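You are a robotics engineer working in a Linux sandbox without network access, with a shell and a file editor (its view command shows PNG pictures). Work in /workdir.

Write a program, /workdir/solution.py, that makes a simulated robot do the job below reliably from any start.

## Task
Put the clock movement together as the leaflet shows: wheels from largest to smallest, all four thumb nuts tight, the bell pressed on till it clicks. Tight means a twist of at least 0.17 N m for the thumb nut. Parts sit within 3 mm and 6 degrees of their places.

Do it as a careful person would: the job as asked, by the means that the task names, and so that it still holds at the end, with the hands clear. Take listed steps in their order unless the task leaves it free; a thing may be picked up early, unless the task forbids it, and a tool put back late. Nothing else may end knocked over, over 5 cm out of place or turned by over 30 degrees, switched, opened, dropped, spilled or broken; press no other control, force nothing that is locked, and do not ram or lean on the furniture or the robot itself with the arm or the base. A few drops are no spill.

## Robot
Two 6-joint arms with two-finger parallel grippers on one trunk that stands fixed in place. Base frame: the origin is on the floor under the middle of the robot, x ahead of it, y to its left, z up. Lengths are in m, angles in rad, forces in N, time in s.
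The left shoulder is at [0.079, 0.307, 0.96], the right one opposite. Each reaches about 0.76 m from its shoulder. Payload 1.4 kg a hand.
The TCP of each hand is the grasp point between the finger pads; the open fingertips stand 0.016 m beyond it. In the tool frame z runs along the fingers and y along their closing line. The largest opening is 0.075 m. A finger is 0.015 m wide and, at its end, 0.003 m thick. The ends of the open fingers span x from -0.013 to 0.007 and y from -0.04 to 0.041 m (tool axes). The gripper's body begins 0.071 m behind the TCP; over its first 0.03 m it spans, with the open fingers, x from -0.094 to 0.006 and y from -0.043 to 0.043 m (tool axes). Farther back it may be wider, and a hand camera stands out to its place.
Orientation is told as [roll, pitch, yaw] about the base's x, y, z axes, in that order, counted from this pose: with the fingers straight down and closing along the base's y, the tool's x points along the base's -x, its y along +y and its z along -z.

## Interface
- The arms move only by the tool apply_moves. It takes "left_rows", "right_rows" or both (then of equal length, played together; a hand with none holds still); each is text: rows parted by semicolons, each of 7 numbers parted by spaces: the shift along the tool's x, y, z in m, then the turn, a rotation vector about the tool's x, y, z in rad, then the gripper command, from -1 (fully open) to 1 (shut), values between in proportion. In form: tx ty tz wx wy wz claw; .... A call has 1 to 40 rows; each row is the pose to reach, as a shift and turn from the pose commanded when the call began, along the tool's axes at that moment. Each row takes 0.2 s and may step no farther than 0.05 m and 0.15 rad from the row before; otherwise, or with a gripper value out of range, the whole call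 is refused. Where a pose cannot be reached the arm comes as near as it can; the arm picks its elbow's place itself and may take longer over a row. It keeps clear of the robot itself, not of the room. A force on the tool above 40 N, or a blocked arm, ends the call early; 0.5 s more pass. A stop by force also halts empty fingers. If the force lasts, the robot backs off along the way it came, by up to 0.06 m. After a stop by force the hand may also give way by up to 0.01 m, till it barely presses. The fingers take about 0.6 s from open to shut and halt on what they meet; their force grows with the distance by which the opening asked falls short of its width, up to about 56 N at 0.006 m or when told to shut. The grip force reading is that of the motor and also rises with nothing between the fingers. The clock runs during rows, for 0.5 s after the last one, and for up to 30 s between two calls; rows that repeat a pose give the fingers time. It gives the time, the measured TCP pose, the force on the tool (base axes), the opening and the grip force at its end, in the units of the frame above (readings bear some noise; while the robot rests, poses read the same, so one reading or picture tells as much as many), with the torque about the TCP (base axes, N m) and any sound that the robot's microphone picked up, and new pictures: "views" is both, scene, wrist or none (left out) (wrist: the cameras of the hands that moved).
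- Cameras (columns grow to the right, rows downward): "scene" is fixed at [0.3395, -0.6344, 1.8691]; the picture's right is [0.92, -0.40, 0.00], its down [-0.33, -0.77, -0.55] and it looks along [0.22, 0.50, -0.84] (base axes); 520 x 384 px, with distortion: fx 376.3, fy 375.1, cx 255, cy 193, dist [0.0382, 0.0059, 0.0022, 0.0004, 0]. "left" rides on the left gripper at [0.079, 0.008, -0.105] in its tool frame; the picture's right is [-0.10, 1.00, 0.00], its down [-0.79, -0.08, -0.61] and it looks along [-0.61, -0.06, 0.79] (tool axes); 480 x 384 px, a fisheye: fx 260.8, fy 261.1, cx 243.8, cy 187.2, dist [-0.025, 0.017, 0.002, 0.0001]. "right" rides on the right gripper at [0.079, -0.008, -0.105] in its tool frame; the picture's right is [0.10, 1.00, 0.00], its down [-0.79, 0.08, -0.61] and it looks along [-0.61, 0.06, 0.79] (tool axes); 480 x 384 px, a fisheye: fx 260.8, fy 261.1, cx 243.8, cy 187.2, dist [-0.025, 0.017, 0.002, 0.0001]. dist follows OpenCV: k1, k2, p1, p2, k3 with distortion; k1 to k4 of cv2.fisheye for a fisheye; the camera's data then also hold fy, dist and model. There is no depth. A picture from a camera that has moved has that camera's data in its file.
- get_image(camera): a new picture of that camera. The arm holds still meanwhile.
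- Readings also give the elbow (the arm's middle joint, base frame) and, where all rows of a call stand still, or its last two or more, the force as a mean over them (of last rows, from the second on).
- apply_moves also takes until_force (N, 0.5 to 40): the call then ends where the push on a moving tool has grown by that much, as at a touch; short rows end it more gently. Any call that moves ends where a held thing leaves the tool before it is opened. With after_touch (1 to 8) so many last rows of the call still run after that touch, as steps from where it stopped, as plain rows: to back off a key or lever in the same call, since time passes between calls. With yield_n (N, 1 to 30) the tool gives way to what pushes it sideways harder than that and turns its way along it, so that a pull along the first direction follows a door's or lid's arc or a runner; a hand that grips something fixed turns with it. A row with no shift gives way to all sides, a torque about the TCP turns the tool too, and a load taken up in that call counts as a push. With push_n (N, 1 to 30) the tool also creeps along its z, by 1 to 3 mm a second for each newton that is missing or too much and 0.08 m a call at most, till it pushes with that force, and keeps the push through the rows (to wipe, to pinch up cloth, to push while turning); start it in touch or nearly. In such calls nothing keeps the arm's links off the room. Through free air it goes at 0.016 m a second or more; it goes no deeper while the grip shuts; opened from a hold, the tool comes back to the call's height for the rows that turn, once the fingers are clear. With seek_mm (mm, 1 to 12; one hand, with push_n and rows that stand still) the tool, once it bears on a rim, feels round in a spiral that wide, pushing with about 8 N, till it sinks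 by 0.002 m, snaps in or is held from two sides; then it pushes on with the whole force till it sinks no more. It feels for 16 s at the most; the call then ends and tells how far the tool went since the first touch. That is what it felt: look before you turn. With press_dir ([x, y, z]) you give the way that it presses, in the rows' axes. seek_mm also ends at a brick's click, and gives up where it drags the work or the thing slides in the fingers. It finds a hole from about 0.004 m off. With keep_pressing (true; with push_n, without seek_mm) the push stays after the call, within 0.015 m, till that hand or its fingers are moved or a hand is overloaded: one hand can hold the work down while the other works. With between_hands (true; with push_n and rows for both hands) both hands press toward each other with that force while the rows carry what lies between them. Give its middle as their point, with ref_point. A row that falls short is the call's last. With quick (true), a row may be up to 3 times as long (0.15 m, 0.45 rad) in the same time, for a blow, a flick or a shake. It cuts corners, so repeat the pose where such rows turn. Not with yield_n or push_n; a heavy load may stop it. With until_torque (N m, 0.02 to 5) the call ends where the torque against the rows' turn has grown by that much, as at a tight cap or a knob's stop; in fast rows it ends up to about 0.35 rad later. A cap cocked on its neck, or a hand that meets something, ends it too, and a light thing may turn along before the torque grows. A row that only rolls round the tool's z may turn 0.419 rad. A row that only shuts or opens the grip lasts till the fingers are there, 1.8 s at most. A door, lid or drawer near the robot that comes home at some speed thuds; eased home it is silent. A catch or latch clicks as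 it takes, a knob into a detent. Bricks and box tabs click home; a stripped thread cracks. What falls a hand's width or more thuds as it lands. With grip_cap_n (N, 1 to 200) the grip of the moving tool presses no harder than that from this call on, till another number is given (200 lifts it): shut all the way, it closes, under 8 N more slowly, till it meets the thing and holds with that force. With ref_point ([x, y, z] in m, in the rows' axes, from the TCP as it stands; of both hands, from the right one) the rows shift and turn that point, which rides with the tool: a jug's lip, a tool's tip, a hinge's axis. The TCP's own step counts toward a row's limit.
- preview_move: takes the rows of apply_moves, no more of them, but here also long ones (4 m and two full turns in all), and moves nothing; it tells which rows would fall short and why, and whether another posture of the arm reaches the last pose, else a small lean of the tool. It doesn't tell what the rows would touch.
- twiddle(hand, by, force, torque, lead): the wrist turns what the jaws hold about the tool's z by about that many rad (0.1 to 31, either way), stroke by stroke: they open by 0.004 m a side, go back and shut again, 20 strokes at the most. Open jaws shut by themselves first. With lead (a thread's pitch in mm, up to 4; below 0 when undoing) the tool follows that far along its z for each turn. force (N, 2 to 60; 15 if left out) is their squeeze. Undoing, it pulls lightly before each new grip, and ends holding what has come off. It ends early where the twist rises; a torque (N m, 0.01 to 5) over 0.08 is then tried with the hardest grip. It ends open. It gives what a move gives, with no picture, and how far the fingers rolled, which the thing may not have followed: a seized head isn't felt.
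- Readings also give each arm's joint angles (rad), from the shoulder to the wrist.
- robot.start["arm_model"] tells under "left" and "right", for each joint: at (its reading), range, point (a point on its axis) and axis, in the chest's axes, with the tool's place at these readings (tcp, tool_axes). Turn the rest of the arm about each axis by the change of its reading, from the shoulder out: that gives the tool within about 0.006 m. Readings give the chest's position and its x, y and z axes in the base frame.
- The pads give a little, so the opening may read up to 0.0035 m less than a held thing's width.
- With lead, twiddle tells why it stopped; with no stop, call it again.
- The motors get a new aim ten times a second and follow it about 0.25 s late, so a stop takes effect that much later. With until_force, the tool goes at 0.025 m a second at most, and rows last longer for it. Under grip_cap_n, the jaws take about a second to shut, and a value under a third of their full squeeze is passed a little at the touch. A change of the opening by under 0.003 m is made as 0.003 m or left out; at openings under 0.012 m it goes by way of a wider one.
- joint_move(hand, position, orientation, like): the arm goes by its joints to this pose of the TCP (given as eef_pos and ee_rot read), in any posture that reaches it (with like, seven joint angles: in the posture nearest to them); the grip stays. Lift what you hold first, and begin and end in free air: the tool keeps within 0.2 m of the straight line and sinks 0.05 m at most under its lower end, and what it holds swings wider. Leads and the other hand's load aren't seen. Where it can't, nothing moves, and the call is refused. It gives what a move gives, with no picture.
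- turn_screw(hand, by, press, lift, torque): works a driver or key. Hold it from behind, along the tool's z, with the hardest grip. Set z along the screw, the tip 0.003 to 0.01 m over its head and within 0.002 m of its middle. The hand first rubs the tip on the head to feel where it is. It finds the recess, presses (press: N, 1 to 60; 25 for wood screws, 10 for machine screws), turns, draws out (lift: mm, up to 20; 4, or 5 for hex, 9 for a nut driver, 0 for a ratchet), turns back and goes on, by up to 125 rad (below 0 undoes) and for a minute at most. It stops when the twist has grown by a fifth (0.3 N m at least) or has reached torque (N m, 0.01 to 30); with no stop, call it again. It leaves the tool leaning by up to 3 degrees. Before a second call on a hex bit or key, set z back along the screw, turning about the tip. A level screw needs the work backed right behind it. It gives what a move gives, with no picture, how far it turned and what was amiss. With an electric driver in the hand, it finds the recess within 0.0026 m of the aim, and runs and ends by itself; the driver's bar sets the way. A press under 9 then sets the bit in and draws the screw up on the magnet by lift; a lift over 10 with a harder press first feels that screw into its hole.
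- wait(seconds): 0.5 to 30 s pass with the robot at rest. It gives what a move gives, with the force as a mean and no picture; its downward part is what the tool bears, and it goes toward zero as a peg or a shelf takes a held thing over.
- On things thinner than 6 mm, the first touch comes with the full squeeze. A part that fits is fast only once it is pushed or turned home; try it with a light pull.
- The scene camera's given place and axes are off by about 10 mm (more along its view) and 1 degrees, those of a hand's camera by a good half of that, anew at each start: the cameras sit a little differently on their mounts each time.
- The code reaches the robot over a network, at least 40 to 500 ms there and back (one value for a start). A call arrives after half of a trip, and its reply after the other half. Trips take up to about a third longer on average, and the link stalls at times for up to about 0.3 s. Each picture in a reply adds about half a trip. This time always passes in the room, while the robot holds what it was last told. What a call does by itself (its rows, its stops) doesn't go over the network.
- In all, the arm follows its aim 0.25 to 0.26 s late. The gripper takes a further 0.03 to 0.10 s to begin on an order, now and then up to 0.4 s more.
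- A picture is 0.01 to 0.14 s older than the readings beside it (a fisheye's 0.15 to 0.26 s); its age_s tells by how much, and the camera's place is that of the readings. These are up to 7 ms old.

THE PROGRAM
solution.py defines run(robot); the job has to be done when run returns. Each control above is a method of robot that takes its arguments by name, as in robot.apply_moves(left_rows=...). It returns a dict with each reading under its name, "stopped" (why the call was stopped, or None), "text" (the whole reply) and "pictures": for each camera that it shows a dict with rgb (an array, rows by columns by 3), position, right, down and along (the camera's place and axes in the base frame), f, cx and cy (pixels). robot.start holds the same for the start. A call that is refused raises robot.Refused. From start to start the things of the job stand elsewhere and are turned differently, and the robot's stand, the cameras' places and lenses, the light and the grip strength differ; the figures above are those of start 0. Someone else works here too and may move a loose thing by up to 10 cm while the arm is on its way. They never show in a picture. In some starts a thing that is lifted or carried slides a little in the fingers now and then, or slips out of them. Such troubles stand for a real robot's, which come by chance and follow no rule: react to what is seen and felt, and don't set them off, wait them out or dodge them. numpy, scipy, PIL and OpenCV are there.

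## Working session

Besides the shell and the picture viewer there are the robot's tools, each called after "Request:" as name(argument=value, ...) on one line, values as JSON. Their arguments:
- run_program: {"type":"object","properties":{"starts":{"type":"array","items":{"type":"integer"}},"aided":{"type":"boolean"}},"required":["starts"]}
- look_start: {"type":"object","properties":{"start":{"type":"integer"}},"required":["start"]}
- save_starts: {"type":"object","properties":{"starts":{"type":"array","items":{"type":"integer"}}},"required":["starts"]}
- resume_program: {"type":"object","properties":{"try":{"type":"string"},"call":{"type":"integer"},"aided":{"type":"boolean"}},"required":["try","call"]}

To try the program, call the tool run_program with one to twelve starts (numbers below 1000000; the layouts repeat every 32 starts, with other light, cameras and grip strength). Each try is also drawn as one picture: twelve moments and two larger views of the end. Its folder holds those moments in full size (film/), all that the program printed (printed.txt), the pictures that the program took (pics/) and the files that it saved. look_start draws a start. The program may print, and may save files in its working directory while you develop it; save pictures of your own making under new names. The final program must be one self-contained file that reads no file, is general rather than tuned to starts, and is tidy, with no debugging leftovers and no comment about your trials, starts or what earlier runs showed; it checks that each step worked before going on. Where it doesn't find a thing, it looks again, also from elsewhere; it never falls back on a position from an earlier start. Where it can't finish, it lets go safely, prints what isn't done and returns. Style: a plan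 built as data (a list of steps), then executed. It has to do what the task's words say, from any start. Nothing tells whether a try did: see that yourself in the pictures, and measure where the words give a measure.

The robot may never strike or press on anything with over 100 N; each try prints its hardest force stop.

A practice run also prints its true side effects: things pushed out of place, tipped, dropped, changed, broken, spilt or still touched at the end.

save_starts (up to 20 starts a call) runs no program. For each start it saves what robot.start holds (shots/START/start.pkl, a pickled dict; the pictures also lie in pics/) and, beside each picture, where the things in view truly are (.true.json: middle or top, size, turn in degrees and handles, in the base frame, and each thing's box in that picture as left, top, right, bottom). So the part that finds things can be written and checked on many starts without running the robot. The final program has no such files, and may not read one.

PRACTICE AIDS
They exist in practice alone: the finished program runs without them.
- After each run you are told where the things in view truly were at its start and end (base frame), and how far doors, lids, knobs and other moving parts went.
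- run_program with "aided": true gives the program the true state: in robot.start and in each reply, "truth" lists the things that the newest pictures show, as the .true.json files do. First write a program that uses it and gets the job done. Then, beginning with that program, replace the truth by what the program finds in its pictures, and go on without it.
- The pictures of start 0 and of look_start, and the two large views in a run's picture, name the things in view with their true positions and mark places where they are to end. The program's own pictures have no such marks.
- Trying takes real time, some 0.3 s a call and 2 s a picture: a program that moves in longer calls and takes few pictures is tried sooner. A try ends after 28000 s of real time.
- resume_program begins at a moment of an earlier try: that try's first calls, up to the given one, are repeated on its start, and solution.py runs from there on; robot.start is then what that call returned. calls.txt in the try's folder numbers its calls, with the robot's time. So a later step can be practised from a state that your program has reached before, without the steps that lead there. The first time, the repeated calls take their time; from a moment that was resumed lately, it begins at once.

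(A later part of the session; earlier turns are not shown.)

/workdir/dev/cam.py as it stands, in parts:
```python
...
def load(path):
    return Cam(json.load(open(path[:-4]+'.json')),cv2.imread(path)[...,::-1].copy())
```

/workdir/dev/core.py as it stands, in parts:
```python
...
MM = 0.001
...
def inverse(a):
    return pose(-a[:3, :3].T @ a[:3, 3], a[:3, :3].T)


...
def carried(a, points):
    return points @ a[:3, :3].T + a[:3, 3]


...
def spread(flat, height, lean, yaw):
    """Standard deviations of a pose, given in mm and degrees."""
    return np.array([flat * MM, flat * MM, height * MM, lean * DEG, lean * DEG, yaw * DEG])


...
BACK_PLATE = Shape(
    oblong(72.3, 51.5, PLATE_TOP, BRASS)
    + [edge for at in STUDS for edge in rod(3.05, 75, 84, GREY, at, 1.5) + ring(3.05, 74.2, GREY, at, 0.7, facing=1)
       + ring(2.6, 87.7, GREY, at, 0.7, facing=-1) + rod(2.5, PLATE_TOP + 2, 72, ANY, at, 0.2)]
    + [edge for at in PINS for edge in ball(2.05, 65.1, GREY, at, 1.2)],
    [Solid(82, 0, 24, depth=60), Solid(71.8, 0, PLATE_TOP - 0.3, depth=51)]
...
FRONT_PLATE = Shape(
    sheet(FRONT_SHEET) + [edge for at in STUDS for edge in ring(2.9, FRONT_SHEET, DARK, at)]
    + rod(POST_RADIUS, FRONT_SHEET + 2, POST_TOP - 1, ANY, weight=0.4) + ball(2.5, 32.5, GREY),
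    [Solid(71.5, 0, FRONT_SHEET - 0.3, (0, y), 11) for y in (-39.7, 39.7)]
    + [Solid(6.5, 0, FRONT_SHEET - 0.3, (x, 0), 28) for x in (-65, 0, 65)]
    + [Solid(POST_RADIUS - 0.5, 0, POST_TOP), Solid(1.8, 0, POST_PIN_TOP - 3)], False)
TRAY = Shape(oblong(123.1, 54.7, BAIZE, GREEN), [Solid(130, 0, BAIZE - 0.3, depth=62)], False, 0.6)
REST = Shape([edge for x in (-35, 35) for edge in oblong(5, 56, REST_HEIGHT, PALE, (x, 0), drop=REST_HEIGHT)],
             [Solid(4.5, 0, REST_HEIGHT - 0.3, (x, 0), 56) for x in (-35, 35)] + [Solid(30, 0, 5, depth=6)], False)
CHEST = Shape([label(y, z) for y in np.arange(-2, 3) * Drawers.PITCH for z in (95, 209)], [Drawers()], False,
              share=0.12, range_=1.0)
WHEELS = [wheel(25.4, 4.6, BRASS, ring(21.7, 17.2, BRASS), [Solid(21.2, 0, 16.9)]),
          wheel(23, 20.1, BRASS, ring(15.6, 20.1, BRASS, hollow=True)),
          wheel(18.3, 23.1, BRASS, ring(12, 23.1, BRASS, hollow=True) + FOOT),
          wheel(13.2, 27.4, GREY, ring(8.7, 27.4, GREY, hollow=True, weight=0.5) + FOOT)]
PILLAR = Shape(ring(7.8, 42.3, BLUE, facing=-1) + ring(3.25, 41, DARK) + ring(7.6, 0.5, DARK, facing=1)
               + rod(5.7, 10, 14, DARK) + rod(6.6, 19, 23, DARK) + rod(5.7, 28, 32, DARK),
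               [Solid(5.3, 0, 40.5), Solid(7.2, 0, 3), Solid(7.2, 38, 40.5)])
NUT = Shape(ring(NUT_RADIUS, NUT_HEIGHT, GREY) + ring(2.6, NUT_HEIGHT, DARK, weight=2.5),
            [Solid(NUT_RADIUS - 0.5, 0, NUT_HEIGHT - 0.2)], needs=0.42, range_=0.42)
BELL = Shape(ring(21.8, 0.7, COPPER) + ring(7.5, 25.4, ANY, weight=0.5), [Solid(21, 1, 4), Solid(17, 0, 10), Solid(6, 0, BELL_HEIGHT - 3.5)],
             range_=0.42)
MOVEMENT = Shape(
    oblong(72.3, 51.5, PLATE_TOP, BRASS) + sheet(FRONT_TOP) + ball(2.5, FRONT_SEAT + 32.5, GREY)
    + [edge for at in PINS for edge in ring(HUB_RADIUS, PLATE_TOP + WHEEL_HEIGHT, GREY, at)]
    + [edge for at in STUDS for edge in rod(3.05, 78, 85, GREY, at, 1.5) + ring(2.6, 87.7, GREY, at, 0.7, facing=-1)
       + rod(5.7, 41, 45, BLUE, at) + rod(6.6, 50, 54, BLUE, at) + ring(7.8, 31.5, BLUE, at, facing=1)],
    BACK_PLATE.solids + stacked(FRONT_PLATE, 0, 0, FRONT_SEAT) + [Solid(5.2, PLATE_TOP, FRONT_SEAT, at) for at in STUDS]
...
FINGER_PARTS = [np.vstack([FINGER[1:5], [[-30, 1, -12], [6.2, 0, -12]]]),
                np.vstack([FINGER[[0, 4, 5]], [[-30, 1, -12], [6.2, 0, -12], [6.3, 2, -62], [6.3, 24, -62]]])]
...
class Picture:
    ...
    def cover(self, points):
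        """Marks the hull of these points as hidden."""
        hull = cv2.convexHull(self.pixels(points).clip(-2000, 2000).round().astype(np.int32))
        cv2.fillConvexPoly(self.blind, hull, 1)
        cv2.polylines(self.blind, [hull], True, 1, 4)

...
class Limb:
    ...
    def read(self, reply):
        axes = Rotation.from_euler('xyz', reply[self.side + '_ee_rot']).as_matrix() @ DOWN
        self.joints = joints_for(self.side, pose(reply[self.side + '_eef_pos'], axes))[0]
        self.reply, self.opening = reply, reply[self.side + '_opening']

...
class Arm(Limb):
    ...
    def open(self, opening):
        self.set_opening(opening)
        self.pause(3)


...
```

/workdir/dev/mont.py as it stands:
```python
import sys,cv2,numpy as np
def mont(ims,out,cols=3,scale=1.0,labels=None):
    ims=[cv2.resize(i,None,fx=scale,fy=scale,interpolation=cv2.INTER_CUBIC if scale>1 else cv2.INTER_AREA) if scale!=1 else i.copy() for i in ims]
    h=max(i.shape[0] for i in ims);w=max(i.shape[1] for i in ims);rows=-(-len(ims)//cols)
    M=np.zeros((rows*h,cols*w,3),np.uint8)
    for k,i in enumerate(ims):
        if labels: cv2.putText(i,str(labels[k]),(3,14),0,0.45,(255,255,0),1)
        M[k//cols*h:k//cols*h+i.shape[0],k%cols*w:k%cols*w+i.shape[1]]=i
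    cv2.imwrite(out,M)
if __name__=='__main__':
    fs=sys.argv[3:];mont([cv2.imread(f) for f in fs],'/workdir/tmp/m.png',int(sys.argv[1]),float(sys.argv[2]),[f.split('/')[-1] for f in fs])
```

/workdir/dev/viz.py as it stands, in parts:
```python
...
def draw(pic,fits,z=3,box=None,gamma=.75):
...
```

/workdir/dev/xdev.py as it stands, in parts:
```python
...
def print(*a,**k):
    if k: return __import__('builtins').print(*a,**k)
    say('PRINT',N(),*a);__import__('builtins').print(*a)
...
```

```bash
cd /workdir/runs; awk '/^STEP 12/{p=1} /RUN 572/{p=0} p' 019_start84/log.txt | grep -v "^  stock" | cut -c1-170 | head -70; grep -h "^END\|^STEP 1 " 018*/log.txt | head; grep -h "^END" 017*/log.txt | head -3
```

```text
STEP 12 438 t1125 real1558 screw thumb nut 1 tight
  PICK 438 thumb nut right t29 take19 give29 c6.1 [ 647.7 -211.4  759.9]
    look 439 r tnn:75 bb:83 play [ 0.4  3.1 -0.5] 
    look 440 r tnn:73 bb:77 play [-0.3  3.  -1.5] 
    look 441 r tnn:63 bb:60 play [-0.1  2.4 -2. ] 
    look 442 r tnn:54 bb:73 play [ 0.   2.5 -0.7] 
    look 443 r tnn:50 bb:78- play [-0.7  0.9 -0.5] 
    look 444 r tnn:49 play [-0.3  0.5 -0.4] 
    look 445 r tnn:63 bb:71 play [ 0.3 -0.1 -0.6] 
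   centre 445 [-1.5 -1.  -0.9]
    look 446 r tnn:64 bb:81 play [-0.1  0.4 -0.5] true [-160.  231.    0.] tilt 1 yaw 106.0 est [-157.4  227.1    0.2]
    look 448 r tnn:57 bb:77 play [1.9 0.4 0.7] true [-154.  231.   24.] tilt 3 yaw 92.0 est [-147.4  227.5   23.6]
  picked 448 open 21.9 pinch [-3.8  0.1 10.4] true [-154.  231.   24.] tilt 3 yaw 92.0 est [-147.4  227.5   23.6]
    look 449 r bpl:58 bb:87 tnn:68 bb:84 play [-1.6 -3.6  1.3] true [-70.  40. 143.] tilt 3 yaw 103.0 est [-64.8  42.5 145.2]
    look 450 r bpl:51 bb:86 tnn:67 bb:83 play [-1.8 -2.3  1.3] true [-66.  36.  98.] tilt 3 yaw 104.0 est [-61.2  37.9  99.7]
    look 451 r bpl:57 bb:86 tnn:68 bb:84 play [-1.4 -1.9  0.8] true [-67.  36.  97.] tilt 3 yaw 103.0 est [-62.2  37.7  99.1]
   aim 451 [-0.1  0.4  0. ]
   SINK 457 -0.7 F [-4.2 -3.2  1.7]
    look 458 r bpl:54 bb:86 tnn:71 bb:66 play [-1.5 -1.2 -0.1] true [-66.  37.  85.] tilt 4 yaw 103.0 est [-61.   38.2  87.6]
    look 460 r bpl:53 bb:87 tnn:68 bb:81 play [-0.9 -0.8  0.7] true [-68.  36.  96.] tilt 3 yaw 104.0 est [-62.9  37.6  97.9]
    look 462 r bpl:54 bb:88 tnn:64 bb:84 play [-0.5 -0.5  0.9] true [-66.  36.  94.] tilt 3 yaw 104.0 est [-61.4  38.2  96. ]
   aim 462 [-0.3  0.2  0. ]
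   SINK 468 -1.2 F [-4.1 -1.8  0.9]
    look 469 r bpl:53 bb:88 tnn:71 bb:77 play [-1.3  0.1 -0.3] true [-66.  37.  85.] tilt 4 yaw 104.0 est [-61.2  38.1  87.7]
    look 471 r bpl:53 bb:88 tnn:66 bb:79 play [-0.5 -0.6  0.8] true [-67.  36.  95.] tilt 3 yaw 104.0 est [-62.8  38.   97.1]
    look 474 r bpl:54 bb:85 tnn:67 bb:79 play [-0.3 -0.6  0.6] true [-68.  35.  96.] tilt 3 yaw 104.0 est [-63.4  37.6  98.2]
   aim 474 [-0.3  0.   0. ]
   SINK 481 -5.2 F [-1.2 -1.3  2.5]
    look 482 r bpl:51 bb:87 tnn:67 bb:73 play [-0.9  0.  -0.3] true [-68.  35.  81.] tilt 5 yaw 103.0 est [-63.7  37.1  83.3]
  over 482 [-3.7 -1.9  1.3] seat [-60.  39.  82.] true [-68.  35.  81.] tilt 5 yaw 103.0 est [-63.7  37.1  83.3]
    look 487 r bpl:50 bb:88 tnn:63 bb:79 play [-0.4  0.1 -0. ] true [-71.  35.  81.] tilt 4 yaw 103.0 est [-66.8  35.7  83.4]
  lowered 487 [-6.8 -3.3  1.4] F [1.4 1.7 5. ] open 21.9 true [-71.  35.  81.] tilt 4 yaw 103.0 est [-66.8  35.7  83.4]
    look 490 r bb:91 bpl:54 tnn:21- bb:78 play [-0.4 -0.1  1.8] 
    look 490 r bb:92 bpl:54 tnn:21- bb:83 play [-0.7 -0.1  1.5] 
    look 491 r bb:91 bpl:60 tnn:18- bb:88 play [-0.8 -0.4  0.2] 
PRINT 492 Trouble with "screw thumb nut 1 tight": the thumb nut is not where it was
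  LOOKFOR 496 thumb nut
  PICK 499 thumb nut right t32 take25 give29 c7.0 [611.4 -45.7 760. ]
    look 500 r bb:89 bpl:48 tnn:78 bb:79 play [ 1.3 -0.9 -0.5] 
    look 501 r tnn:68 bb:72 play [ 0.  -0.3 -1.5] 
    look 502 r bb:76 tnn:62 bb:82 play [ 0.2  0.3 -2.2] 
    look 503 r tnn:60 bb:79 play [-0.2  0.6 -1.7] 
    look 504 r tnn:55 bb:75 play [ 0.3  0.6 -1.5] 
   centre 504 [0.5 0.4 0.8]
    look 505 r tnn:63 bb:72 play [ 0.  -0.1 -0.7] true [-145.   58.    0.] tilt 0 yaw 79.0 est [-142.3   58.8    0. ]
    look 507 r tnn:65 bb:80 play [1.4 0.4 0.4] true [-135.   62.   20.] tilt 2 yaw 79.0 est [-132.3   61.9   20.4]
  picked 507 open 23.5 pinch [-0.5 -0.2 11.2] true [-135.   62.   20.] tilt 2 yaw 79.0 est [-132.3   61.9   20.4]
    look 508 r bpl:57 bb:88 tnn:66 bb:85 play [-0.3 -1.   0.7] true [-66.  38. 145.] tilt 3 yaw 83.0 est [-63.6  39.8 145.8]
    look 509 r bpl:55 bb:87 tnn:64 bb:80 play [-0.7 -0.8  0.5] true [-65.  38. 103.] tilt 3 yaw 83.0 est [-62.3  38.5 103.5]
    look 510 r bpl:55 bb:87 tnn:64 bb:82 play [-0.8 -0.   0.4] true [-62.  37.  94.] tilt 3 yaw 84.0 est [-59.8  38.8  95.4]
    look 515 r bpl:54 bb:89 tnn:63 bb:75 play [-0.7  0.3  0.2] true [-66.  37.  98.] tilt 2 yaw 84.0 est [-64.1  37.5  98.5]
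    look 517 r bpl:53 bb:88 tnn:64 bb:80 play [-0.2  0.4  0.4] true [-64.  37.  97.] tilt 3 yaw 84.0 est [-61.8  38.4  97.5]
   aim 517 [-0.1 -0.   0. ]
   SINK 522 -2.3 F [0.8 0.2 2.4]
    look 523 r bpl:53 bb:86 tnn:67 bb:81 play [-1.  -0.1 -0.9] true [-64.  37.  85.] tilt 4 yaw 84.0 est [-61.7  38.2  86.8]
    look 525 r bpl:52 bb:89 tnn:63 bb:84 play [-0.3  0.4  0.5] true [-65.  36.  96.] tilt 3 yaw 84.0 est [-63.2  36.9  96.8]
    look 530 r bpl:52 bb:88 tnn:64 bb:79 play [-0.2 -0.4  0.2] true [-66.  38.  96.] tilt 4 yaw 84.0 est [-63.3  39.   97. ]
    look 532 r bpl:51 bb:88 tnn:63 bb:76 play [-0.4 -0.   0.2] true [-64.  37.  95.] tilt 4 yaw 84.0 est [-61.7  38.4  95.9]
   aim 532 [0.1 0.1 0. ]
   SINK 537 -2.1 F [-1.3 -0.9  2.9]
    look 538 r bpl:51 bb:88 tnn:63 bb:79 play [-1.  -0.3 -0.8] true [-63.  38.  85.] tilt 6 yaw 84.0 est [-60.3  38.9  86.6]
    look 540 r bpl:53 bb:88 tnn:65 bb:80 play [-0.3  0.7  0.5] true [-66.  35.  94.] tilt 5 yaw 85.0 est [-63.6  35.6  95.3]
    look 542 r bpl:54 bb:89 tnn:64 bb:84 play [-0.   0.5  0.5] true [-66.  37.  93.] tilt 5 yaw 84.0 est [-63.1  38.   94.9]
   aim 542 [ 0.  -0.1  0. ]
   SINK 549 -2.8 F [-0.7 -1.1  4. ]
    look 550 r bpl:54 bb:89 tnn:57 bb:81 play [-0.8  0.2 -0.8] true [-65.  38.  84.] tilt 8 yaw 85.0 est [-62.2  38.2  86.3]
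    look 552 r bpl:54 bb:90 tnn:56 bb:83 play [-0.   0.3  0.6] true [-63.  38.  90.] tilt 8 yaw 85.0 est [-60.4  39.3  92. ]
    look 557 r bpl:56 bb:87 tnn:55 bb:78 play [-0.3 -0.3  0.7] true [-60.  40.  88.] tilt 8 yaw 85.0 est [-58.4  40.7  90.6]
    look 560 r bpl:51 bb:89 tnn:57 bb:76 play [-0.2 -0.   0.6] true [-62.  38.  91.] tilt 8 yaw 86.0 est [-59.5  39.   92.5]
   aim 560 [0.1 0.4 0. ]
```

```bash
cd /workdir/runs; grep -v "^    look\|stroke\|centre" 019_start84/log.txt | cut -c1-170 | tail -n +171; echo; awk '/^STEP 12/{p=1} p' 019_start65/log.txt | grep -v "^    look\|stroke\|centre\|  stock" | cut -c1-150
```

```text
  TIGHT 927 idle 0.08 true [-60. -40.  76.] tilt 0 yaw -140.0 est [-61.4 -40.4  74.5] ([0.472, 0.006, 0.803], -171.0)
STEP 14 928 t2496 real3825 screw thumb nut 3 tight
  PICK 928 thumb nut right t8 take-4 give35 c1.2 [ 530.2 -336.7  759.1]
  picked 937 open 22.1 pinch [-1.4  0.  10.5] true [-17. 336.  28.] tilt 2 yaw 63.0 est [-15.2 335.4  29.7]
   aim 942 [ 0.3 -0.5  0. ]
   SINK 947 -6.2 F [-2.7 -1.7  1.5]
  over 948 [-1.5  0.4  0.3] seat [60. 39. 82.] true [60. 40. 82.] tilt 0 yaw 104.0 est [58.5 39.4 82.3]
  lowered 950 [-1.7  0.4  0.2] F [1.  1.9 1.9] open 22.1 true [60. 40. 82.] tilt 0 yaw 104.0 est [58.3 39.4 82.2]
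  MOUNTED 953 [-0.2  0.8 -0.5] true [60. 40. 82.] tilt 0 yaw 104.0 est [59.8 39.8 81.5]
  RUN 953 right t8 take105 give-35 c5.5
  !! 1038 apply_moves stopped in row 20 (right hand): the torque grew by the amount asked; the commanded pose is now the measured one None
  ran 1041 6.12 turns idle [ 3.  2. -1.  6.  8. -0.  5.  4.  6.  3.  7.  3.  6.  6. 11.] true [60. 40. 76.] tilt 0 yaw -146.0 est [60.  40.  75.7]
  TIGHT 1062 idle 0.05 true [60. 40. 76.] tilt 0 yaw 86.0 est [60.  40.2 75.6] ([0.472, 0.006, 0.803], -171.0)
STEP 15 1063 t2936 real4591 screw thumb nut 4 tight
  PICK 1063 thumb nut right t8 take-17 give44 c1.2 [ 455.6 -422.6  759.7]
  picked 1071 open 22.4 pinch [-2.5  0.1  9.9] true [ 70. 407.  29.] tilt 2 yaw -83.0 est [ 67.1 409.2  30.6]
   aim 1084 [-0.3  0.9  0. ]
   SINK 1089 -2.2 F [-0.4 -0.2  2.8]
   aim 1094 [-0.4 -0.1  0. ]
   SINK 1101 -3.1 F [2.3 2.9 4.8]
   aim 1114 [-0.4  0.2  0. ]
   SINK 1117 -6.2 F [ 0.9 -0.5  0. ]
  over 1118 [-2.  -1.7  0.4] seat [ 60. -39.  82.] true [ 60. -40.  84.] tilt 3 yaw -22.0 est [ 58.  -40.7  82.4]
  lowered 1120 [-2.4 -1.5 -2.9] F [4.2 3.4 0.9] open 22.1 true [ 60. -40.  82.] tilt 0 yaw -22.0 est [ 57.6 -40.5  79.1]
  MOUNTED 1123 [ 0.  -0.5  0.3] true [ 60. -40.  82.] tilt 0 yaw -22.0 est [ 60.  -39.5  82.3]
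  RUN 1123 left t8 take31 give-109 c5.5
  !! 1207 apply_moves stopped in row 23 (left hand): the torque grew by the amount asked; the commanded pose is now the measured one None
  ran 1210 6.16 turns idle [3. 7. 3. 6. 4. 7. 4. 4. 1. 9. 2. 4. 5. 1. 4.] true [ 59. -41.  76.] tilt 0 yaw 95.0 est [ 59.1 -40.3  76. ]
  TIGHT 1230 idle 0.04 true [ 59. -41.  76.] tilt 0 yaw -39.0 est [ 59.1 -40.3  75.4] ([0.471, 0.006, 0.803], -171.0)
STEP 16 1231 t3428 real5428 press the bell on
  PICK 1231 bell right t41 take13 give22 c2.8 [ 671.2 -154.7  758.3]
  picked 1239 open 13.2 pinch [-1.5 -0.2 13. ] true [-178.  177.   14.] tilt 3 yaw -98.0 est [-175.2  176.3   14.4]
  SETDOWN 1239 [ 488.3 -124.1  760. ]
   SINK 1249 -2.3 F [-3.1 -1.5  4. ]
  PICK 1252 bell right t14 take22 give36 c2.1 [ 492.1 -121.7  760. ]
  picked 1259 open 13.5 pinch [-1.5  0.3 13.2] true [ -9. 121.  28.] tilt 2 yaw -89.0 est [ -9.  119.5  27.9]
   aim 1262 [0.3 0.3 0. ]
   SINK 1265 -5.2 F [-3.  -2.9 -0.9]
  over 1266 [0.2 0.1 5.2] seat [ 0.  0. 85.] true [ 0.  0. 91.] tilt 1 yaw -75.0 est [ 0.2  0.1 90.2]
  lowered 1268 [-0.4 -0.1  0. ] F [3.  2.  3.6] open 13.2 true [-1.  0. 86.] tilt 0 yaw -75.0 est [-0.4 -0.1 85. ]
  MOUNTED 1271 [-0.2 -0.4  0.5] true [-1.  0. 86.] tilt 0 yaw -75.0 est [-0.2 -0.4 85.5]
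   press 1278 4 [-0.9  0.6  0.1] [462.9  -6.  866.2]
   press 1279 6 [1.4 1.8 5.7] [462.7  -6.1 864.9]
   press 1280 8 [1.8 2.2 7.5] [462.5  -6.4 863.9]
   press 1281 10 [-1.3 -0.7  5.9] [462.1  -6.2 863.4]
   press 1282 12 [-0.4 -0.5  8.6] [461.7  -5.7 862.9]
   press 1283 14 [ 2.3  1.6 12.1] [461.8  -5.5 862.5]
   press 1284 16 [-0.1  0.3 13.2] [461.5  -5.5 861.8]
   press 1285 18 [ 1.2  1.1 15.9] [461.6  -5.7 861.2]
   press 1286 20 [-0.4 -0.5 16. ] [461.7  -6.3 860.4]
   press 1287 22 [ 0.6  1.1 19.5] [461.7  -6.2 859.8]
  !! 1288 apply_moves None snap
STEP 17 1291 t3579 real5636 take the hands clear
PRINT 1292 The clock movement is put together.
END 1292 t3585 real5640

STEP 12 273 t635 real901 screw thumb nut 1 tight
  PICK 273 thumb nut right t14 take17 give48 c2.1 [ 461.  -177.7  759.7]
  picked 280 open 22.3 pinch [-1.9 -0.1 11. ] true [199.  98.  28.] tilt 2 yaw -7.0 est [198.4  98.7  27.7]
PRINT 285 Trouble with "screw thumb nut 1 tight": the back plate is not where it was
  LOOKFOR 288 back plate
  SETDOWN 292 [ 312.6 -451.3  760. ]
   SINK 300 2.8 F [-2.   2.1  6.3]
  PICK 303 thumb nut right t14 take-31 give48 c2.1 [ 317.9 -453.3  760. ]
  picked 311 open 22.3 pinch [-1.1  0.2 11.4] true [471. -37.  39.] tilt 2 yaw -54.0 est [471.9 -32.7  38.2]
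   aim 322 [-0.5 -0.5  0. ]
   SINK 327 -2.3 F [-3.2 -3.5  0.6]
   aim 340 [1.1 0.3 0. ]
   SINK 344 -6.8 F [-2.2 -1.9 -0.1]
  over 345 [ 0.1  1.6 -1.6] seat [-60.  39.  82.] true [-60.  41.  82.] tilt 0 yaw 25.0 est [-59.9  40.6  80.4]
  lowered 347 [-0.1  1.6 -1.5] F [3.7 2.7 1.8] open 22.1 true [-60.  41.  82.] tilt 0 yaw 25.0 est [-60.1  40.6  80.5]
  MOUNTED 350 [ 0.7  0.6 -0.8] true [-60.  41.  82.] tilt 0 yaw 25.0 est [-59.3  39.6  81.2]
  RUN 350 left t8 take37 give-103 c5.5
  !! 434 apply_moves stopped in row 21 (left hand): the torque grew by the amount asked; the commanded pose is now the measured one None
  ran 437 6.13 turns idle [ 4.  6.  4.  8.  6.  4.  5.  6.  8.  2. -0.  7.  6.  0.  6.] true [-60.  41.  76.] tilt 0 yaw 147.0 est [-59.1  39.8  75.7]
  TIGHT 463 idle 0.06 true [-60.  41.  76.] tilt 0 yaw 10.0 est [-59.3  39.8  75.1] ([0.375, 0.027, 0.803], -91.0)
STEP 13 464 t1159 real1758 screw thumb nut 2 tight
  PICK 464 thumb nut right t8 take-18 give38 c1.2 [ 447.8 -423.   759.8]
  picked 472 open 23.3 pinch [-2.5  0.3 11.3] true [438.  91.  28.] tilt 2 yaw -140.0 est [438.3  92.3  25.2]
   aim 485 [0.9 1.4 0. ]
   SINK 490 -5.7 F [-2.5 -2.1  1.6]
  over 491 [-1.8  1.1  0.3] seat [60. 39. 82.] true [60. 39. 86.] tilt 1 yaw -83.0 est [58.2 40.1 82.3]
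  lowered 493 [-1.1  1.5 -3.1] F [1.6 1.6 2.2] open 23.2 true [60. 40. 82.] tilt 0 yaw -82.0 est [58.9 40.5 78.9]
  MOUNTED 496 [ 0.5  0.4 -0.4] true [60. 40. 82.] tilt 0 yaw -82.0 est [60.5 39.4 81.6]
  RUN 496 left t8 take25 give-115 c5.5
  !! 588 apply_moves stopped in row 22 (left hand): the torque grew by the amount asked; the commanded pose is now the measured one None
  ran 591 6.14 turns idle [2. 4. 8. 5. 1. 4. 4. 4. 7. 1. 7. 6. 5. 2. 8.] true [60. 40. 76.] tilt 0 yaw 44.0 est [60.4 39.7 75.2]
  TIGHT 617 idle 0.04 true [60. 40. 76.] tilt 0 yaw -96.0 est [60.4 39.7 74.5] ([0.375, 0.027, 0.803], -91.0)
STEP 14 618 t1620 real2616 screw thumb nut 3 tight
  PICK 618 thumb nut right t8 take-2 give55 c1.2 [ 457.1 -310.9  759.6]
  picked 626 open 23.8 pinch [-2.1 -0.1 11.6] true [329.  96.  28.] tilt 3 yaw -90.0 est [332.   95.7  26. ]
   aim 638 [0.1 0.2 0. ]
   SINK 644 -4.7 F [ 0.1 -1.9  3.2]
  over 645 [ 1.  -1.   1.2] seat [-60. -39.  82.] true [-60. -39.  82.] tilt 0 yaw -32.0 est [-59.  -40.   83.2]
  lowered 650 [ 0.9 -1.   1.2] F [1.1 2.  6.7] open 23.8 true [-60. -39.  82.] tilt 0 yaw -32.0 est [-59.1 -40.   83.2]
  MOUNTED 653 [ 0.1 -0.5 -0.9] true [-60. -39.  82.] tilt 0 yaw -32.0 est [-59.9 -39.5  81.1]
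  RUN 653 left t8 take31 give-109 c5.5
  !! 735 apply_moves stopped in row 9 (left hand): the torque grew by the amount asked; the commanded pose is now the measured one None
  ran 738 5.93 turns idle [ 6.  7.  3.  3.  1.  3. 12.  7.  6.  4.  6.  7.  3.  6.  4.] true [-60. -39.  76.] tilt 0 yaw 96.0 est [-59.6 -39.3  75.8]
  TIGHT 791 idle 0.06 true [-60. -39.  76.] tilt 0 yaw 26.0 est [-59.6 -39.4  75.4] ([0.375, 0.027, 0.803], -91.0)
STEP 15 792 t2067 real3464 screw thumb nut 4 tight
  PICK 792 thumb nut right t8 take4 give45 c1.2 [ 320.7 -282.   761. ]
  picked 800 open 23.6 pinch [ 0.  -0.1 12.5] true [306. -38.  40.] tilt 2 yaw -91.0 est [308.5 -36.   38.6]
   aim 812 [0.3 0.  0. ]
   SINK 817 -6.3 F [-0.4 -1.1  1.8]
  over 818 [ 0.7 -0.  -0.8] seat [ 60. -39.  82.] true [ 60. -40.  82.] tilt 0 yaw -51.0 est [ 60.7 -39.   81.2]
  lowered 820 [ 0.6 -0.1 -0.8] F [0.9 0.4 1.4] open 23.5 true [ 60. -40.  82.] tilt 0 yaw -52.0 est [ 60.6 -39.1  81.2]
  MOUNTED 823 [ 0.2 -0.5 -1. ] true [ 60. -40.  82.] tilt 0 yaw -52.0 est [ 60.2 -39.5  81. ]
  RUN 823 left t8 take18 give-122 c5.5
  !! 909 apply_moves stopped in row 11 (left hand): the torque grew by the amount asked; the commanded pose is now the measured one None
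  ran 912 5.95 turns idle [2. 5. 8. 7. 6. 6. 5. 0. 6. 7. 6. 7. 6. 4. 1.] true [ 60. -40.  76.] tilt 0 yaw 82.0 est [ 60.  -39.2  75.2]
  TIGHT 954 idle 0.06 true [ 59. -40.  76.] tilt 0 yaw 9.0 est [ 59.9 -39.3  74.9] ([0.375, 0.027, 0.803], -92.0)
STEP 16 955 t2503 real4301 press the bell on
  PICK 955 bell right t14 take26 give47 c2.1 [510.3 -80.9 758.8]
  picked 966 open 13.8 pinch [-1.5  0.  11.2] true [ 99. 147.  27.] tilt 2 yaw 27.0 est [100.3 145.5  25.3]
   aim 972 [-0.1 -0.   0. ]
   SINK 976 -6.8 F [-1.5 -1.8 -1. ]
  over 977 [-1.6  1.9  3.8] seat [ 0.  0. 85.] true [-1. -0. 89.] tilt 0 yaw 49.0 est [-1.6  1.9 88.8]
  lowered 979 [-2.2  1.7  1.1] F [-1.7 -2.6 -1.5] open 13.8 true [-2. -0. 86.] tilt 2 yaw 48.0 est [-2.2  1.7 86.1]
  MOUNTED 982 [-0.7 -0.1  2. ] true [-1. -0. 86.] tilt 0 yaw 49.0 est [-0.7 -0.1 87. ]
   press 987 4 [-0.7  0.9 -0.5] [364.2  22.7 871.9]
   press 988 6 [-0.2  0.6  1.8] [363.7  22.3 871.4]
   press 989 8 [ 1.9 -0.3  5.8] [363.4  22.2 871.1]
   press 990 10 [-1.2  0.8  6. ] [363.1  22.6 870.4]
   press 991 12 [ 1.  -0.4  9.9] [363.   22.5 870.1]
   press 992 14 [-0.5 -0.5 10.7] [363.2  22.4 869.8]
   press 993 16 [-1.1  0.  11.6] [363.2  22.5 869.4]
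   press 994 18 [ 1.5 -0.5 15.8] [363.   22.7 868.9]
   press 995 20 [ 0.5 -0.1 16.7] [363.3  23.4 868.9]
   press 996 22 [-1.1  1.1 19.1] [362.9  23.  868.6]
  !! 997 apply_moves None snap
STEP 17 1000 t2605 real4442 take the hands clear
PRINT 1001 The clock movement is put together.
END 1001 t2611 real4446
```

```bash
cd /workdir/dev; cat viz.py; cat s21.py | head -60; cat build.sh par.sh; ls ../runs/019_start84 ../runs/019_start84/pics | head -30; grep -h "^END" ../runs/018*/log.txt | head -3; ls ../runs/018_start32
```

```text
import cv2,numpy as np
from mont import mont
def draw(pic,fits,z=3,box=None,gamma=.75):
    a=pic.rgb[...,::-1];a=(255*(a/max(150,np.percentile(a,99.5))).clip(0,1)**gamma).astype(np.uint8)
    im=cv2.resize(a,None,fx=z,fy=z,interpolation=cv2.INTER_CUBIC);U=[]
    for f in fits:
        d=f.detail
        for uv,w,g in zip(d['pixels'],d['weight'],d['agrees']):
            if w>0:
                p=((uv+.5)*z-.5)*8;cv2.circle(im,(int(p[0]),int(p[1])),7 if z<3 else 9,(0,255,0) if g>.4 else (255,0,255),-1,cv2.LINE_AA,3);U.append(uv)
    if box is None: return im
    if len(box)==2:
        c=((np.min(U,0)+np.max(U,0))/2).astype(int) if U else np.array([240,100]);x=int(np.clip(c[0]-box[0]//2,0,480-box[0]));y=int(np.clip(c[1]-box[1]//2,0,384-box[1]));box=(x,y,x+box[0],y+box[1])
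    return im[int(box[1]*z):int(box[3]*z),int(box[0]*z):int(box[2]*z)]
import pickle,sys
from core import *
class Pin(Picture):
    def pixels(s,p):
        u=p[...,:2]/p[...,2:];r=(u**2).sum(-1,keepdims=True);return u*(1+s.bend[0]*r+s.bend[1]*r*r)*s.focal+s.centre
out={}
for k in range(32):
    d=pickle.load(open(f'../shots/{k}/start.pkl','rb'))['pictures']['scene'];P=Pin(d);l,_,r=np.linalg.svd(np.array([d['right'],d['down'],d['along']]).T);C=pose(d['position'],l@r);best=[]
    for x in np.arange(.55,.86,.03):
        for y in (-.15,-.09,-.03):
            f=P.fit(CHEST,inverse(C)@upright(x,y,BENCH),np.diag(np.array([.012,.02,.004,.003,.003,.01])**2));best.append((f.score*min(1,f.shown*2),(C@f.pose)[0,3]))
    out[k]=max(best)[1];print(k,'%.2f:%.3f'%max(best),end=' | ')
pickle.dump(out,open('../tmp/chest.pkl','wb'))
#!/bin/bash
cd /workdir/src; cat [0-9]*.py > ../dev/core.py
#!/bin/bash
# par.sh script args... : splits args over two processes
export OMP_NUM_THREADS=1 OPENBLAS_NUM_THREADS=1; s=$1; shift; a=();b=();i=0
for x in "$@"; do if ((i++%2)); then b+=($x); else a+=($x); fi; done
python $s "${a[@]}" > ../tmp/a.txt 2>&1 & python $s "${b[@]}" > ../tmp/b.txt 2>&1; wait; cat ../tmp/a.txt ../tmp/b.txt
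../runs/019_start84:
calls.txt
film
film.png
log.pkl
log.txt
looks.pkl
pics
printed.txt
solution.py

../runs/019_start84/pics:
000_left.json
000_left.png
000_right.json
000_right.png
000_scene.json
000_scene.png
002_left.json
002_left.png
004_right.json
004_right.png
005_left.json
005_left.png
007_right.json
007_right.png
010_left.json
010_left.png
011_left.json
011_left.png
calls.txt
film
film.png
fits.pkl
log.pkl
log.txt
pics
printed.txt
solution.py
```

```bash
cd /workdir/dev; cat > rl.py <<'E'
"""helpers to replay looks of a full run"""
import pickle,json,cv2,numpy as np
from core import *
from viz import draw
from mont import mont
np.set_printoptions(precision=1,suppress=True,linewidth=200)
NM={'back plate':'clock back plate','front plate':'clock front plate','bell':'copper bell','pillar':'blued pillar','board':'green baize board'}
SH={'chest':CHEST,'board':TRAY,'plate rest':REST,'back plate':BACK_PLATE,'front plate':FRONT_PLATE,'spring barrel':WHEELS[0],'large wheel':WHEELS[1],'middle wheel':WHEELS[2],'small wheel':WHEELS[3],'pillar':PILLAR,'thumb nut':NUT,'bell':BELL}
class R:
    def __init__(s,name):
        s.d='/workdir/runs/'+name;s.log=pickle.load(open(s.d+'/log.pkl','rb'));L,s.states=pickle.load(open(s.d+'/looks.pkl','rb'));s.looks={l['n']:l for l in L}
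    def truth(s,n): return s.log[n][2].get('truth',[])
    def data(s,n,side):
        d=dict(s.log[n][2]['pictures'][side]);d['rgb']=cv2.imread(f'{s.d}/pics/{n:03d}_{side}.png')[...,::-1];return d
    def pic(s,n):
        l=s.looks[n];P=Picture(s.data(n,l['side']));tc=inverse(l['mount'])
        for side in (1,-1):
            for part in FINGER_PARTS: P.cover(carried(tc,(part*MM+[0,l['opening']/2,0])*[1,side,1]))
        P.blind[295:]=1;return P
    def shape(s,n,k):
        l=s.looks[n];nm=l['things'][k][0];return MOVEMENT if nm=='back plate' and l['closed'] else SH[nm]
    def screens(s,n,k):
        l=s.looks[n];C=l['camera'];p=l['things'][k][1][:3,3];far=np.linalg.norm(p-C[:3,3])
        return [(s.shape(n,j),inverse(C)@t[1]) for j,t in enumerate(l['things']) if j!=k and t[2] and np.linalg.norm(t[1][:3,3]-C[:3,3])<far+.1 and np.linalg.norm(t[1][:3,3]-p)<.25]
    def fit(s,n,k,sig=(1,1,1,1),P=None,shape=None):
        l=s.looks[n];P=P or s.pic(n);sh=shape or s.shape(n,k);sg=spread(*sig[:3],.01 if sh.round else sig[3])
        return P.fit(sh,inverse(l['camera'])@l['things'][k][1],np.diag(sg**2),s.screens(n,k))
E
cat > w1.py <<'E'
from rl import *
r=R('019_start84');ims=[]
for n in 451,482:
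    l=r.looks[n];P=r.pic(n);F=[r.fit(n,k,(.3,.3,.1,.1),P) for k,t in enumerate(l['things']) if t[3] and t[0] in('back plate','thumb nut')]
    ims.append(draw(P,F,3,(60,80,420,300)))
    print([(t['name'],t.get('centre'),t.get('tilt')) for t in r.truth(n) if 'nut' in t['name'] or 'back' in t['name']])
cv2.imwrite('../tmp/m.png',np.vstack(ims))
E
./build.sh; python w1.py
```

```text
[('clock back plate', [0.472, 0.006, 0.803], 0), ('thumb nut', [0.547, -0.323, 0.767], 0), ('thumb nut', [0.475, -0.409, 0.767], 0), ('thumb nut', [0.544, -0.019, 0.865], 3), ('thumb nut', [0.644, -0.403, 0.767], 0)][ WARN:0@0.571] global loadsave.cpp:275 findDecoder imread_('/workdir/runs/019_start84/pics/482_right.png'): can't open/read file: check file path/integrity
Traceback (most recent call last):
  File "/workdir/dev/w1.py", line 4, in <module>
    l=r.looks[n];P=r.pic(n);F=[r.fit(n,k,(.3,.3,.1,.1),P) for k,t in enumerate(l['things']) if t[3] and t[0] in('back plate','thumb nut')]
                   ~~~~~^^^
  File "/workdir/dev/rl.py", line 16, in pic
    l=s.looks[n];P=Picture(s.data(n,l['side']));tc=inverse(l['mount'])
                           ~~~~~~^^^^^^^^^^^^^
  File "/workdir/dev/rl.py", line 14, in data
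    d=dict(s.log[n][2]['pictures'][side]);d['rgb']=cv2.imread(f'{s.d}/pics/{n:03d}_{side}.png')[...,::-1];return d
                                                   ~~~~~~~~~~~~~~~~~~~~~~~~~~~~~~~~~~~~~~~~~~~~^^^^^^^^^^
TypeError: 'NoneType' object is not subscriptable
```

View /workdir/tmp/m.png

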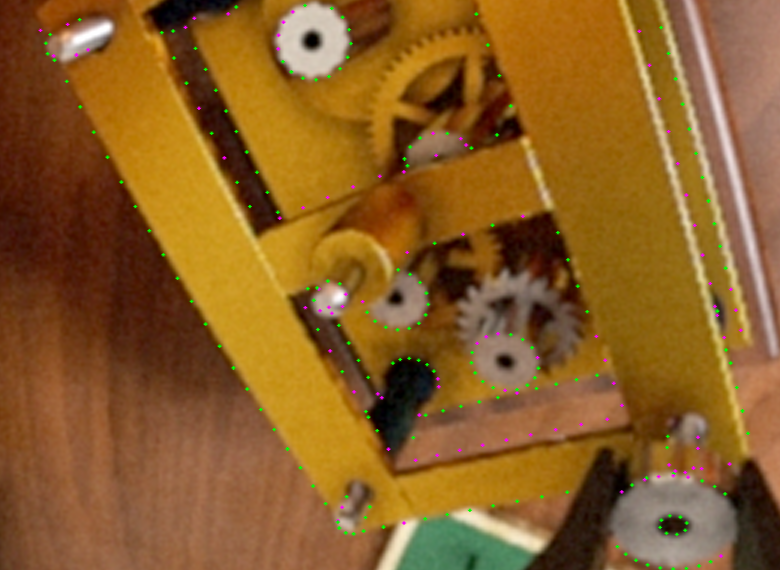

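```bash
cd /workdir/runs; for r in 019_*; do ls $r/pics/*.png | wc -l; ls $r/pics/*.png | tail -3; done; ls 019_start84/pics/*.png | xargs -n1 basename | tr '\n' ' ' | tail -c 900; cat 019_start84/pics/451_right.json | head -30; tail -5 019_start84/printed.txt
```

```text
370
019_start65/pics/983_left.png
019_start65/pics/984_left.png
019_start65/pics/985_left.png
509
019_start84/pics/996_left.png
019_start84/pics/998_right.png
019_start84/pics/999_right.png
106
019_start87/pics/232_left.png
019_start87/pics/233_left.png
019_start87/pics/234_left.png
ng 784_right.png 785_right.png 786_right.png 787_right.png 788_right.png 790_right.png 791_right.png 792_right.png 793_right.png 798_right.png 805_right.png 807_right.png 808_right.png 813_right.png 818_right.png 824_right.png 826_right.png 833_right.png 835_right.png 840_right.png 845_right.png 848_right.png 850_right.png 853_right.png 855_left.png 856_left.png 857_left.png 863_left.png 864_left.png 869_left.png 874_left.png 875_left.png 880_left.png 885_left.png 890_left.png 892_left.png 897_left.png 898_left.png 899_left.png 904_left.png 905_left.png 906_left.png 907_left.png 912_left.png 913_left.png 914_left.png 919_left.png 920_left.png 921_left.png 922_left.png 928_left.png 933_left.png 938_left.png 939_left.png 944_left.png 949_left.png 954_left.png 959_left.png 960_left.png 966_left.png 972_left.png 973_left.png 974_left.png 984_left.png 996_left.png 998_right.png 999_right.png {"position": [0.4278, -0.0844, 0.9659], "right": [-0.947, 0.3178, -0.0476], "down": [0.1473, 0.5607, 0.8148], "along": [0.2855, 0.7646, -0.5778], "f": 260.8, "cx": 243.8, "cy": 187.2, "fy": 261.1, "dist": [-0.025, 0.017, 0.002, 0.0001], "model": "fisheye", "age_s": 0.167}Trouble with "bring the back plate within reach": the fingers did not get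 round the back plate
Trouble with "screw thumb nut 1 tight": the thumb nut is not where it was
The clock movement is put together.
```

```bash
cd /workdir/runs; head -12 019_start87/calls.txt | cut -c1-160; wc -l 019_start8*/calls.txt; ls 019_start87/pics/*.png | xargs -n1 basename | head -24 | tr '\n' ' '; python - <<'E'
import pickle
L=pickle.load(open('019_start87/log.pkl','rb'))
print([(i,c[0][:5],list(c[2].get('pictures') or [])) for i,c in enumerate(L[:22])])
E
```

```text
1 0.8 s joint_move
2 0.9 s get_image
3 1.9 s joint_move
4 2.0 s get_image
5 5.2 s apply_moves
6 7.7 s apply_moves
7 14.7 s apply_moves
8 18.2 s apply_moves
9 20.7 s apply_moves
10 23.2 s apply_moves
11 25.7 s apply_moves
12 28.2 s apply_moves
 1292 019_start84/calls.txt
  204 019_start87/calls.txt
 1496 total
000_left.png 000_right.png 000_scene.png 002_left.png 004_right.png 005_left.png 007_right.png 010_left.png 011_left.png 013_left.png 014_left.png 016_left.png 019_right.png 021_right.png 022_right.png 023_right.png 025_right.png 026_right.png 028_right.png 031_left.png 033_left.png 034_left.png 036_left.png 037_left.png [(0, 'start', ['scene', 'right', 'left']), (1, 'joint', []), (2, 'get_i', ['left']), (3, 'joint', []), (4, 'get_i', ['right']), (5, 'apply', ['left']), (6, 'apply', ['right']), (7, 'apply', []), (8, 'apply', ['left']), (9, 'apply', ['left']), (10, 'apply', ['left']), (11, 'apply', ['left']), (12, 'apply', ['left']), (13, 'apply', []), (14, 'apply', ['right']), (15, 'apply', ['right']), (16, 'apply', ['right']), (17, 'apply', ['right']), (18, 'apply', ['right']), (19, 'apply', ['right']), (20, 'apply', ['right']), (21, 'apply', [])]xargs: basename: terminated by signal 13
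```

```bash
cd /workdir/dev; python - <<'E'
s=open('rl.py').read()
s=s.replace("s.looks={l['n']:l for l in L}","""s.looks={l['n']:l for l in L}
        import os;fs=sorted((f for f in os.listdir(s.d+'/pics') if f.endswith('.png') and 'scene' not in f and not f.startswith('000')),key=lambda f:(int(f.split('_')[0]),f))
        want=[(i,side) for i,c in enumerate(s.log) if i for side in sorted(c[2].get('pictures') or []) if side!='scene'];s.files=dict(zip(want,fs));assert all(k[1] in v for k,v in s.files.items()),'order'""")
s=s.replace("f'{s.d}/pics/{n:03d}_{side}.png'","f'{s.d}/pics/{s.files[n,side]}'")
open('rl.py','w').write(s)
E
python w1.py
```

```text
[('clock back plate', [0.472, 0.006, 0.803], 0), ('thumb nut', [0.547, -0.323, 0.767], 0), ('thumb nut', [0.475, -0.409, 0.767], 0), ('thumb nut', [0.544, -0.019, 0.865], 3), ('thumb nut', [0.644, -0.403, 0.767], 0)]
[('clock back plate', [0.472, 0.006, 0.803], 0), ('thumb nut', [0.547, -0.323, 0.767], 0), ('thumb nut', [0.475, -0.409, 0.767], 0), ('thumb nut', [0.545, -0.018, 0.849], 5), ('thumb nut', [0.644, -0.403, 0.767], 0)]
```

View /workdir/tmp/m.png

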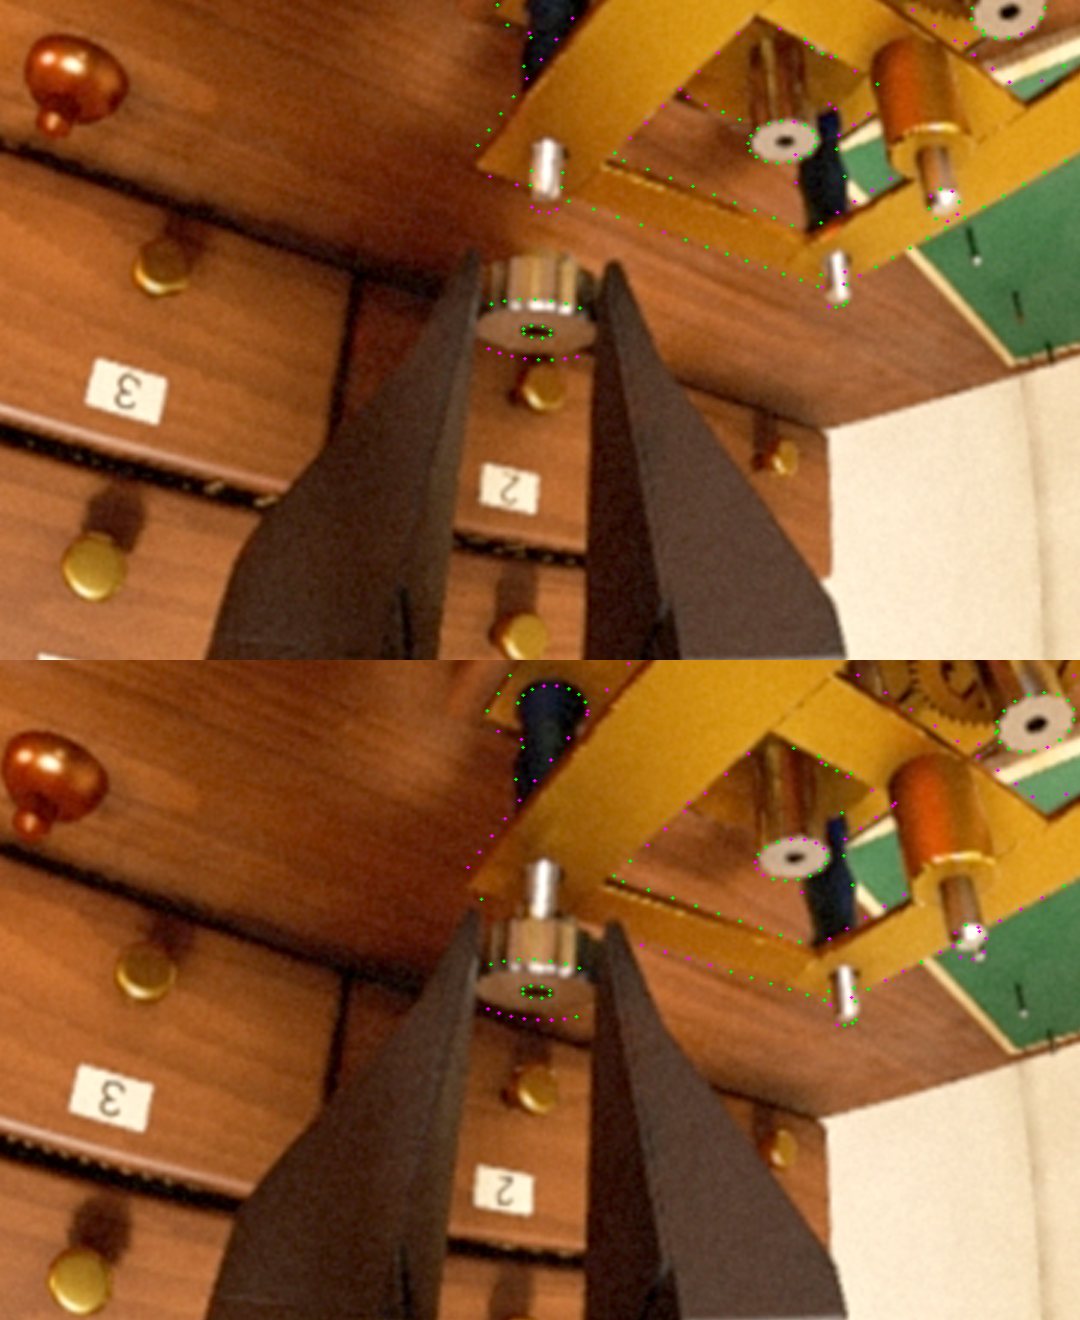

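```bash
cd /workdir/dev; awk '/^STEP 11/{p=1} /PICK 303/{p=0} p' ../runs/019_start65/log.txt | tail -22 | cut -c1-150; grep -A5 "PICK 146" ../runs/019_start87/log.txt | cut -c1-150; cat > w2.py <<'E'
from rl import *
r=R('019_start65');ims=[]
for n in 283,284:
    if n not in r.looks: continue
    l=r.looks[n];P=r.pic(n);F=[r.fit(n,k,(.3,.3,.1,.1),P) for k,t in enumerate(l['things']) if t[0] in('back plate',)]
    ims.append(draw(P,F,2,(0,0,480,300)));break
print([(t['name'],t.get('centre'),t.get('yaw')) for n in (20,283) for t in r.truth(n) if 'back' in t['name']])
r=R('019_start87');row=[]
for n in 147,148,157:
    l=r.looks[n];P=r.pic(n);F=[r.fit(n,k,(1,1,.1,.1),P) for k,t in enumerate(l['things']) if t[0] in('small wheel',)]
    row.append(draw(P,F,5,(64,64)))
cv2.imwrite('../tmp/m.png',np.vstack(ims+[np.hstack(row)]))
E
python w2.py
```

```text
STEP 12 273 t635 real901 screw thumb nut 1 tight
  PICK 273 thumb nut right t14 take17 give48 c2.1 [ 461.  -177.7  759.7]
    look 274 r prr:37- bpl:64 tnn:88 tnn:85 bb:87 play [ 0.   1.9 -0.2] 
    look 275 r prr:68 tnn:70 tnn:75 bb:85 play [-0.3  0.1 -0.1] 
    look 276 r prr:64 tnn:64 tnn:68 play [-0.1 -0.1 -0.1] 
    look 277 r prr:79 tnn:52 tnn:62 play [-0.2 -0.  -0. ] 
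   centre 277 [-0.3 -0.1  0.6]
    look 278 r prr:78 tnn:64 tnn:71 bb:82 play [-0.1  0.1 -0.1] true [196. 107.   0.] tilt 0 yaw -7.0 est [195.9 106.5  -0.3]
    look 280 r prr:90 tnn:72 tnn:70 bb:81 play [-0.   0.3  1.2] true [199.  98.  28.] tilt 2 yaw -7.0 est [198.4  98.7  27.7]
  picked 280 open 22.3 pinch [-1.9 -0.1 11. ] true [199.  98.  28.] tilt 2 yaw -7.0 est [198.4  98.7  27.7]
    look 281 r bpl:69 bb:79 tnn:68 bb:70 play [ 1.1 -0.4  0.2] true [-42.  24. 150.] tilt 1 yaw 24.0 est [-42.5  24.8 152.2]
    look 282 r bpl:58 bb:93 tnn:69 bb:73 play [ 1.7  0.  -1.5] true [-58.  35.  91.] tilt 3 yaw 24.0 est [-57.6  35.3  94.2]
    look 283 r bpl:24- bb:79 tnn:74 bb:26- play [0.6 0.6 1. ] true [-55.  35.  95.] tilt 3 yaw 24.0 est [-61.9  41.4 101. ]
    look 284 r bpl:30- bb:75 tnn:73 bb:34- play [ 2.2 -2.3  1.5] true [-55.  35.  95.] tilt 3 yaw 24.0 est [-57.7  43.   99.2]
PRINT 285 Trouble with "screw thumb nut 1 tight": the back plate is not where it was
  LOOKFOR 288 back plate
  stock 292 cc[623 -39] bb[417 290] prr[ 359 -164] bpl[363  22] tnn[ 321 -282] tnn[ 457 -310] tnn[ 448 -423] bb[510 -82]
  SETDOWN 292 [ 312.6 -451.3  760. ]
    look 295 r tnn:75 tnn:73 tnn:68 play [-0.7  0.3 -0.9] true [481. -17.  23.] tilt 2 yaw -54.0 est [481.  -13.9  25.2]
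    look 296 r tnn:74 tnn:69 play [ 0.2  0.7 -1. ] true [478. -25.   6.] tilt 2 yaw -54.0 est [477.5 -24.    8.5]
   SINK 300 2.8 F [-2.   2.1  6.3]
    look 303 r tnn:80 tnn:69 tnn:79 play [0.  0.1 1. ] 
  PICK 146 small wheel left t8 take-21 give-46 c3.7 [452.3 150.1 767.5]
    look 147 l bpl:63 bb:90 sww:39- mw:57 sb:55 lww:64 bb:68 pp:77 play [-0.8  1.   0.1] 
    look 148 l bpl:63 bb:91 sww:39- mw:57 sb:54 lww:66 bb:68 pp:78 play [-0.7  0.7  0.2] 
PRINT 149 Trouble with "put the small wheel on its pin": the small wheel is not where it was
  LOOKFOR 153 small wheel
  stock 156 cc[633 -72] bb[411 253] prr[ 385 -200] bpl[382   1] fpp[ 514 -245] tnn[ 332 -315] tnn[ 421 -401] tnn[ 347 -415] tnn[ 511 -398] bb[544 -64]
[('clock back plate', [0.375, 0.027, 0.803], -91.0), ('clock back plate', [0.375, 0.027, 0.803], -91.0)]
```

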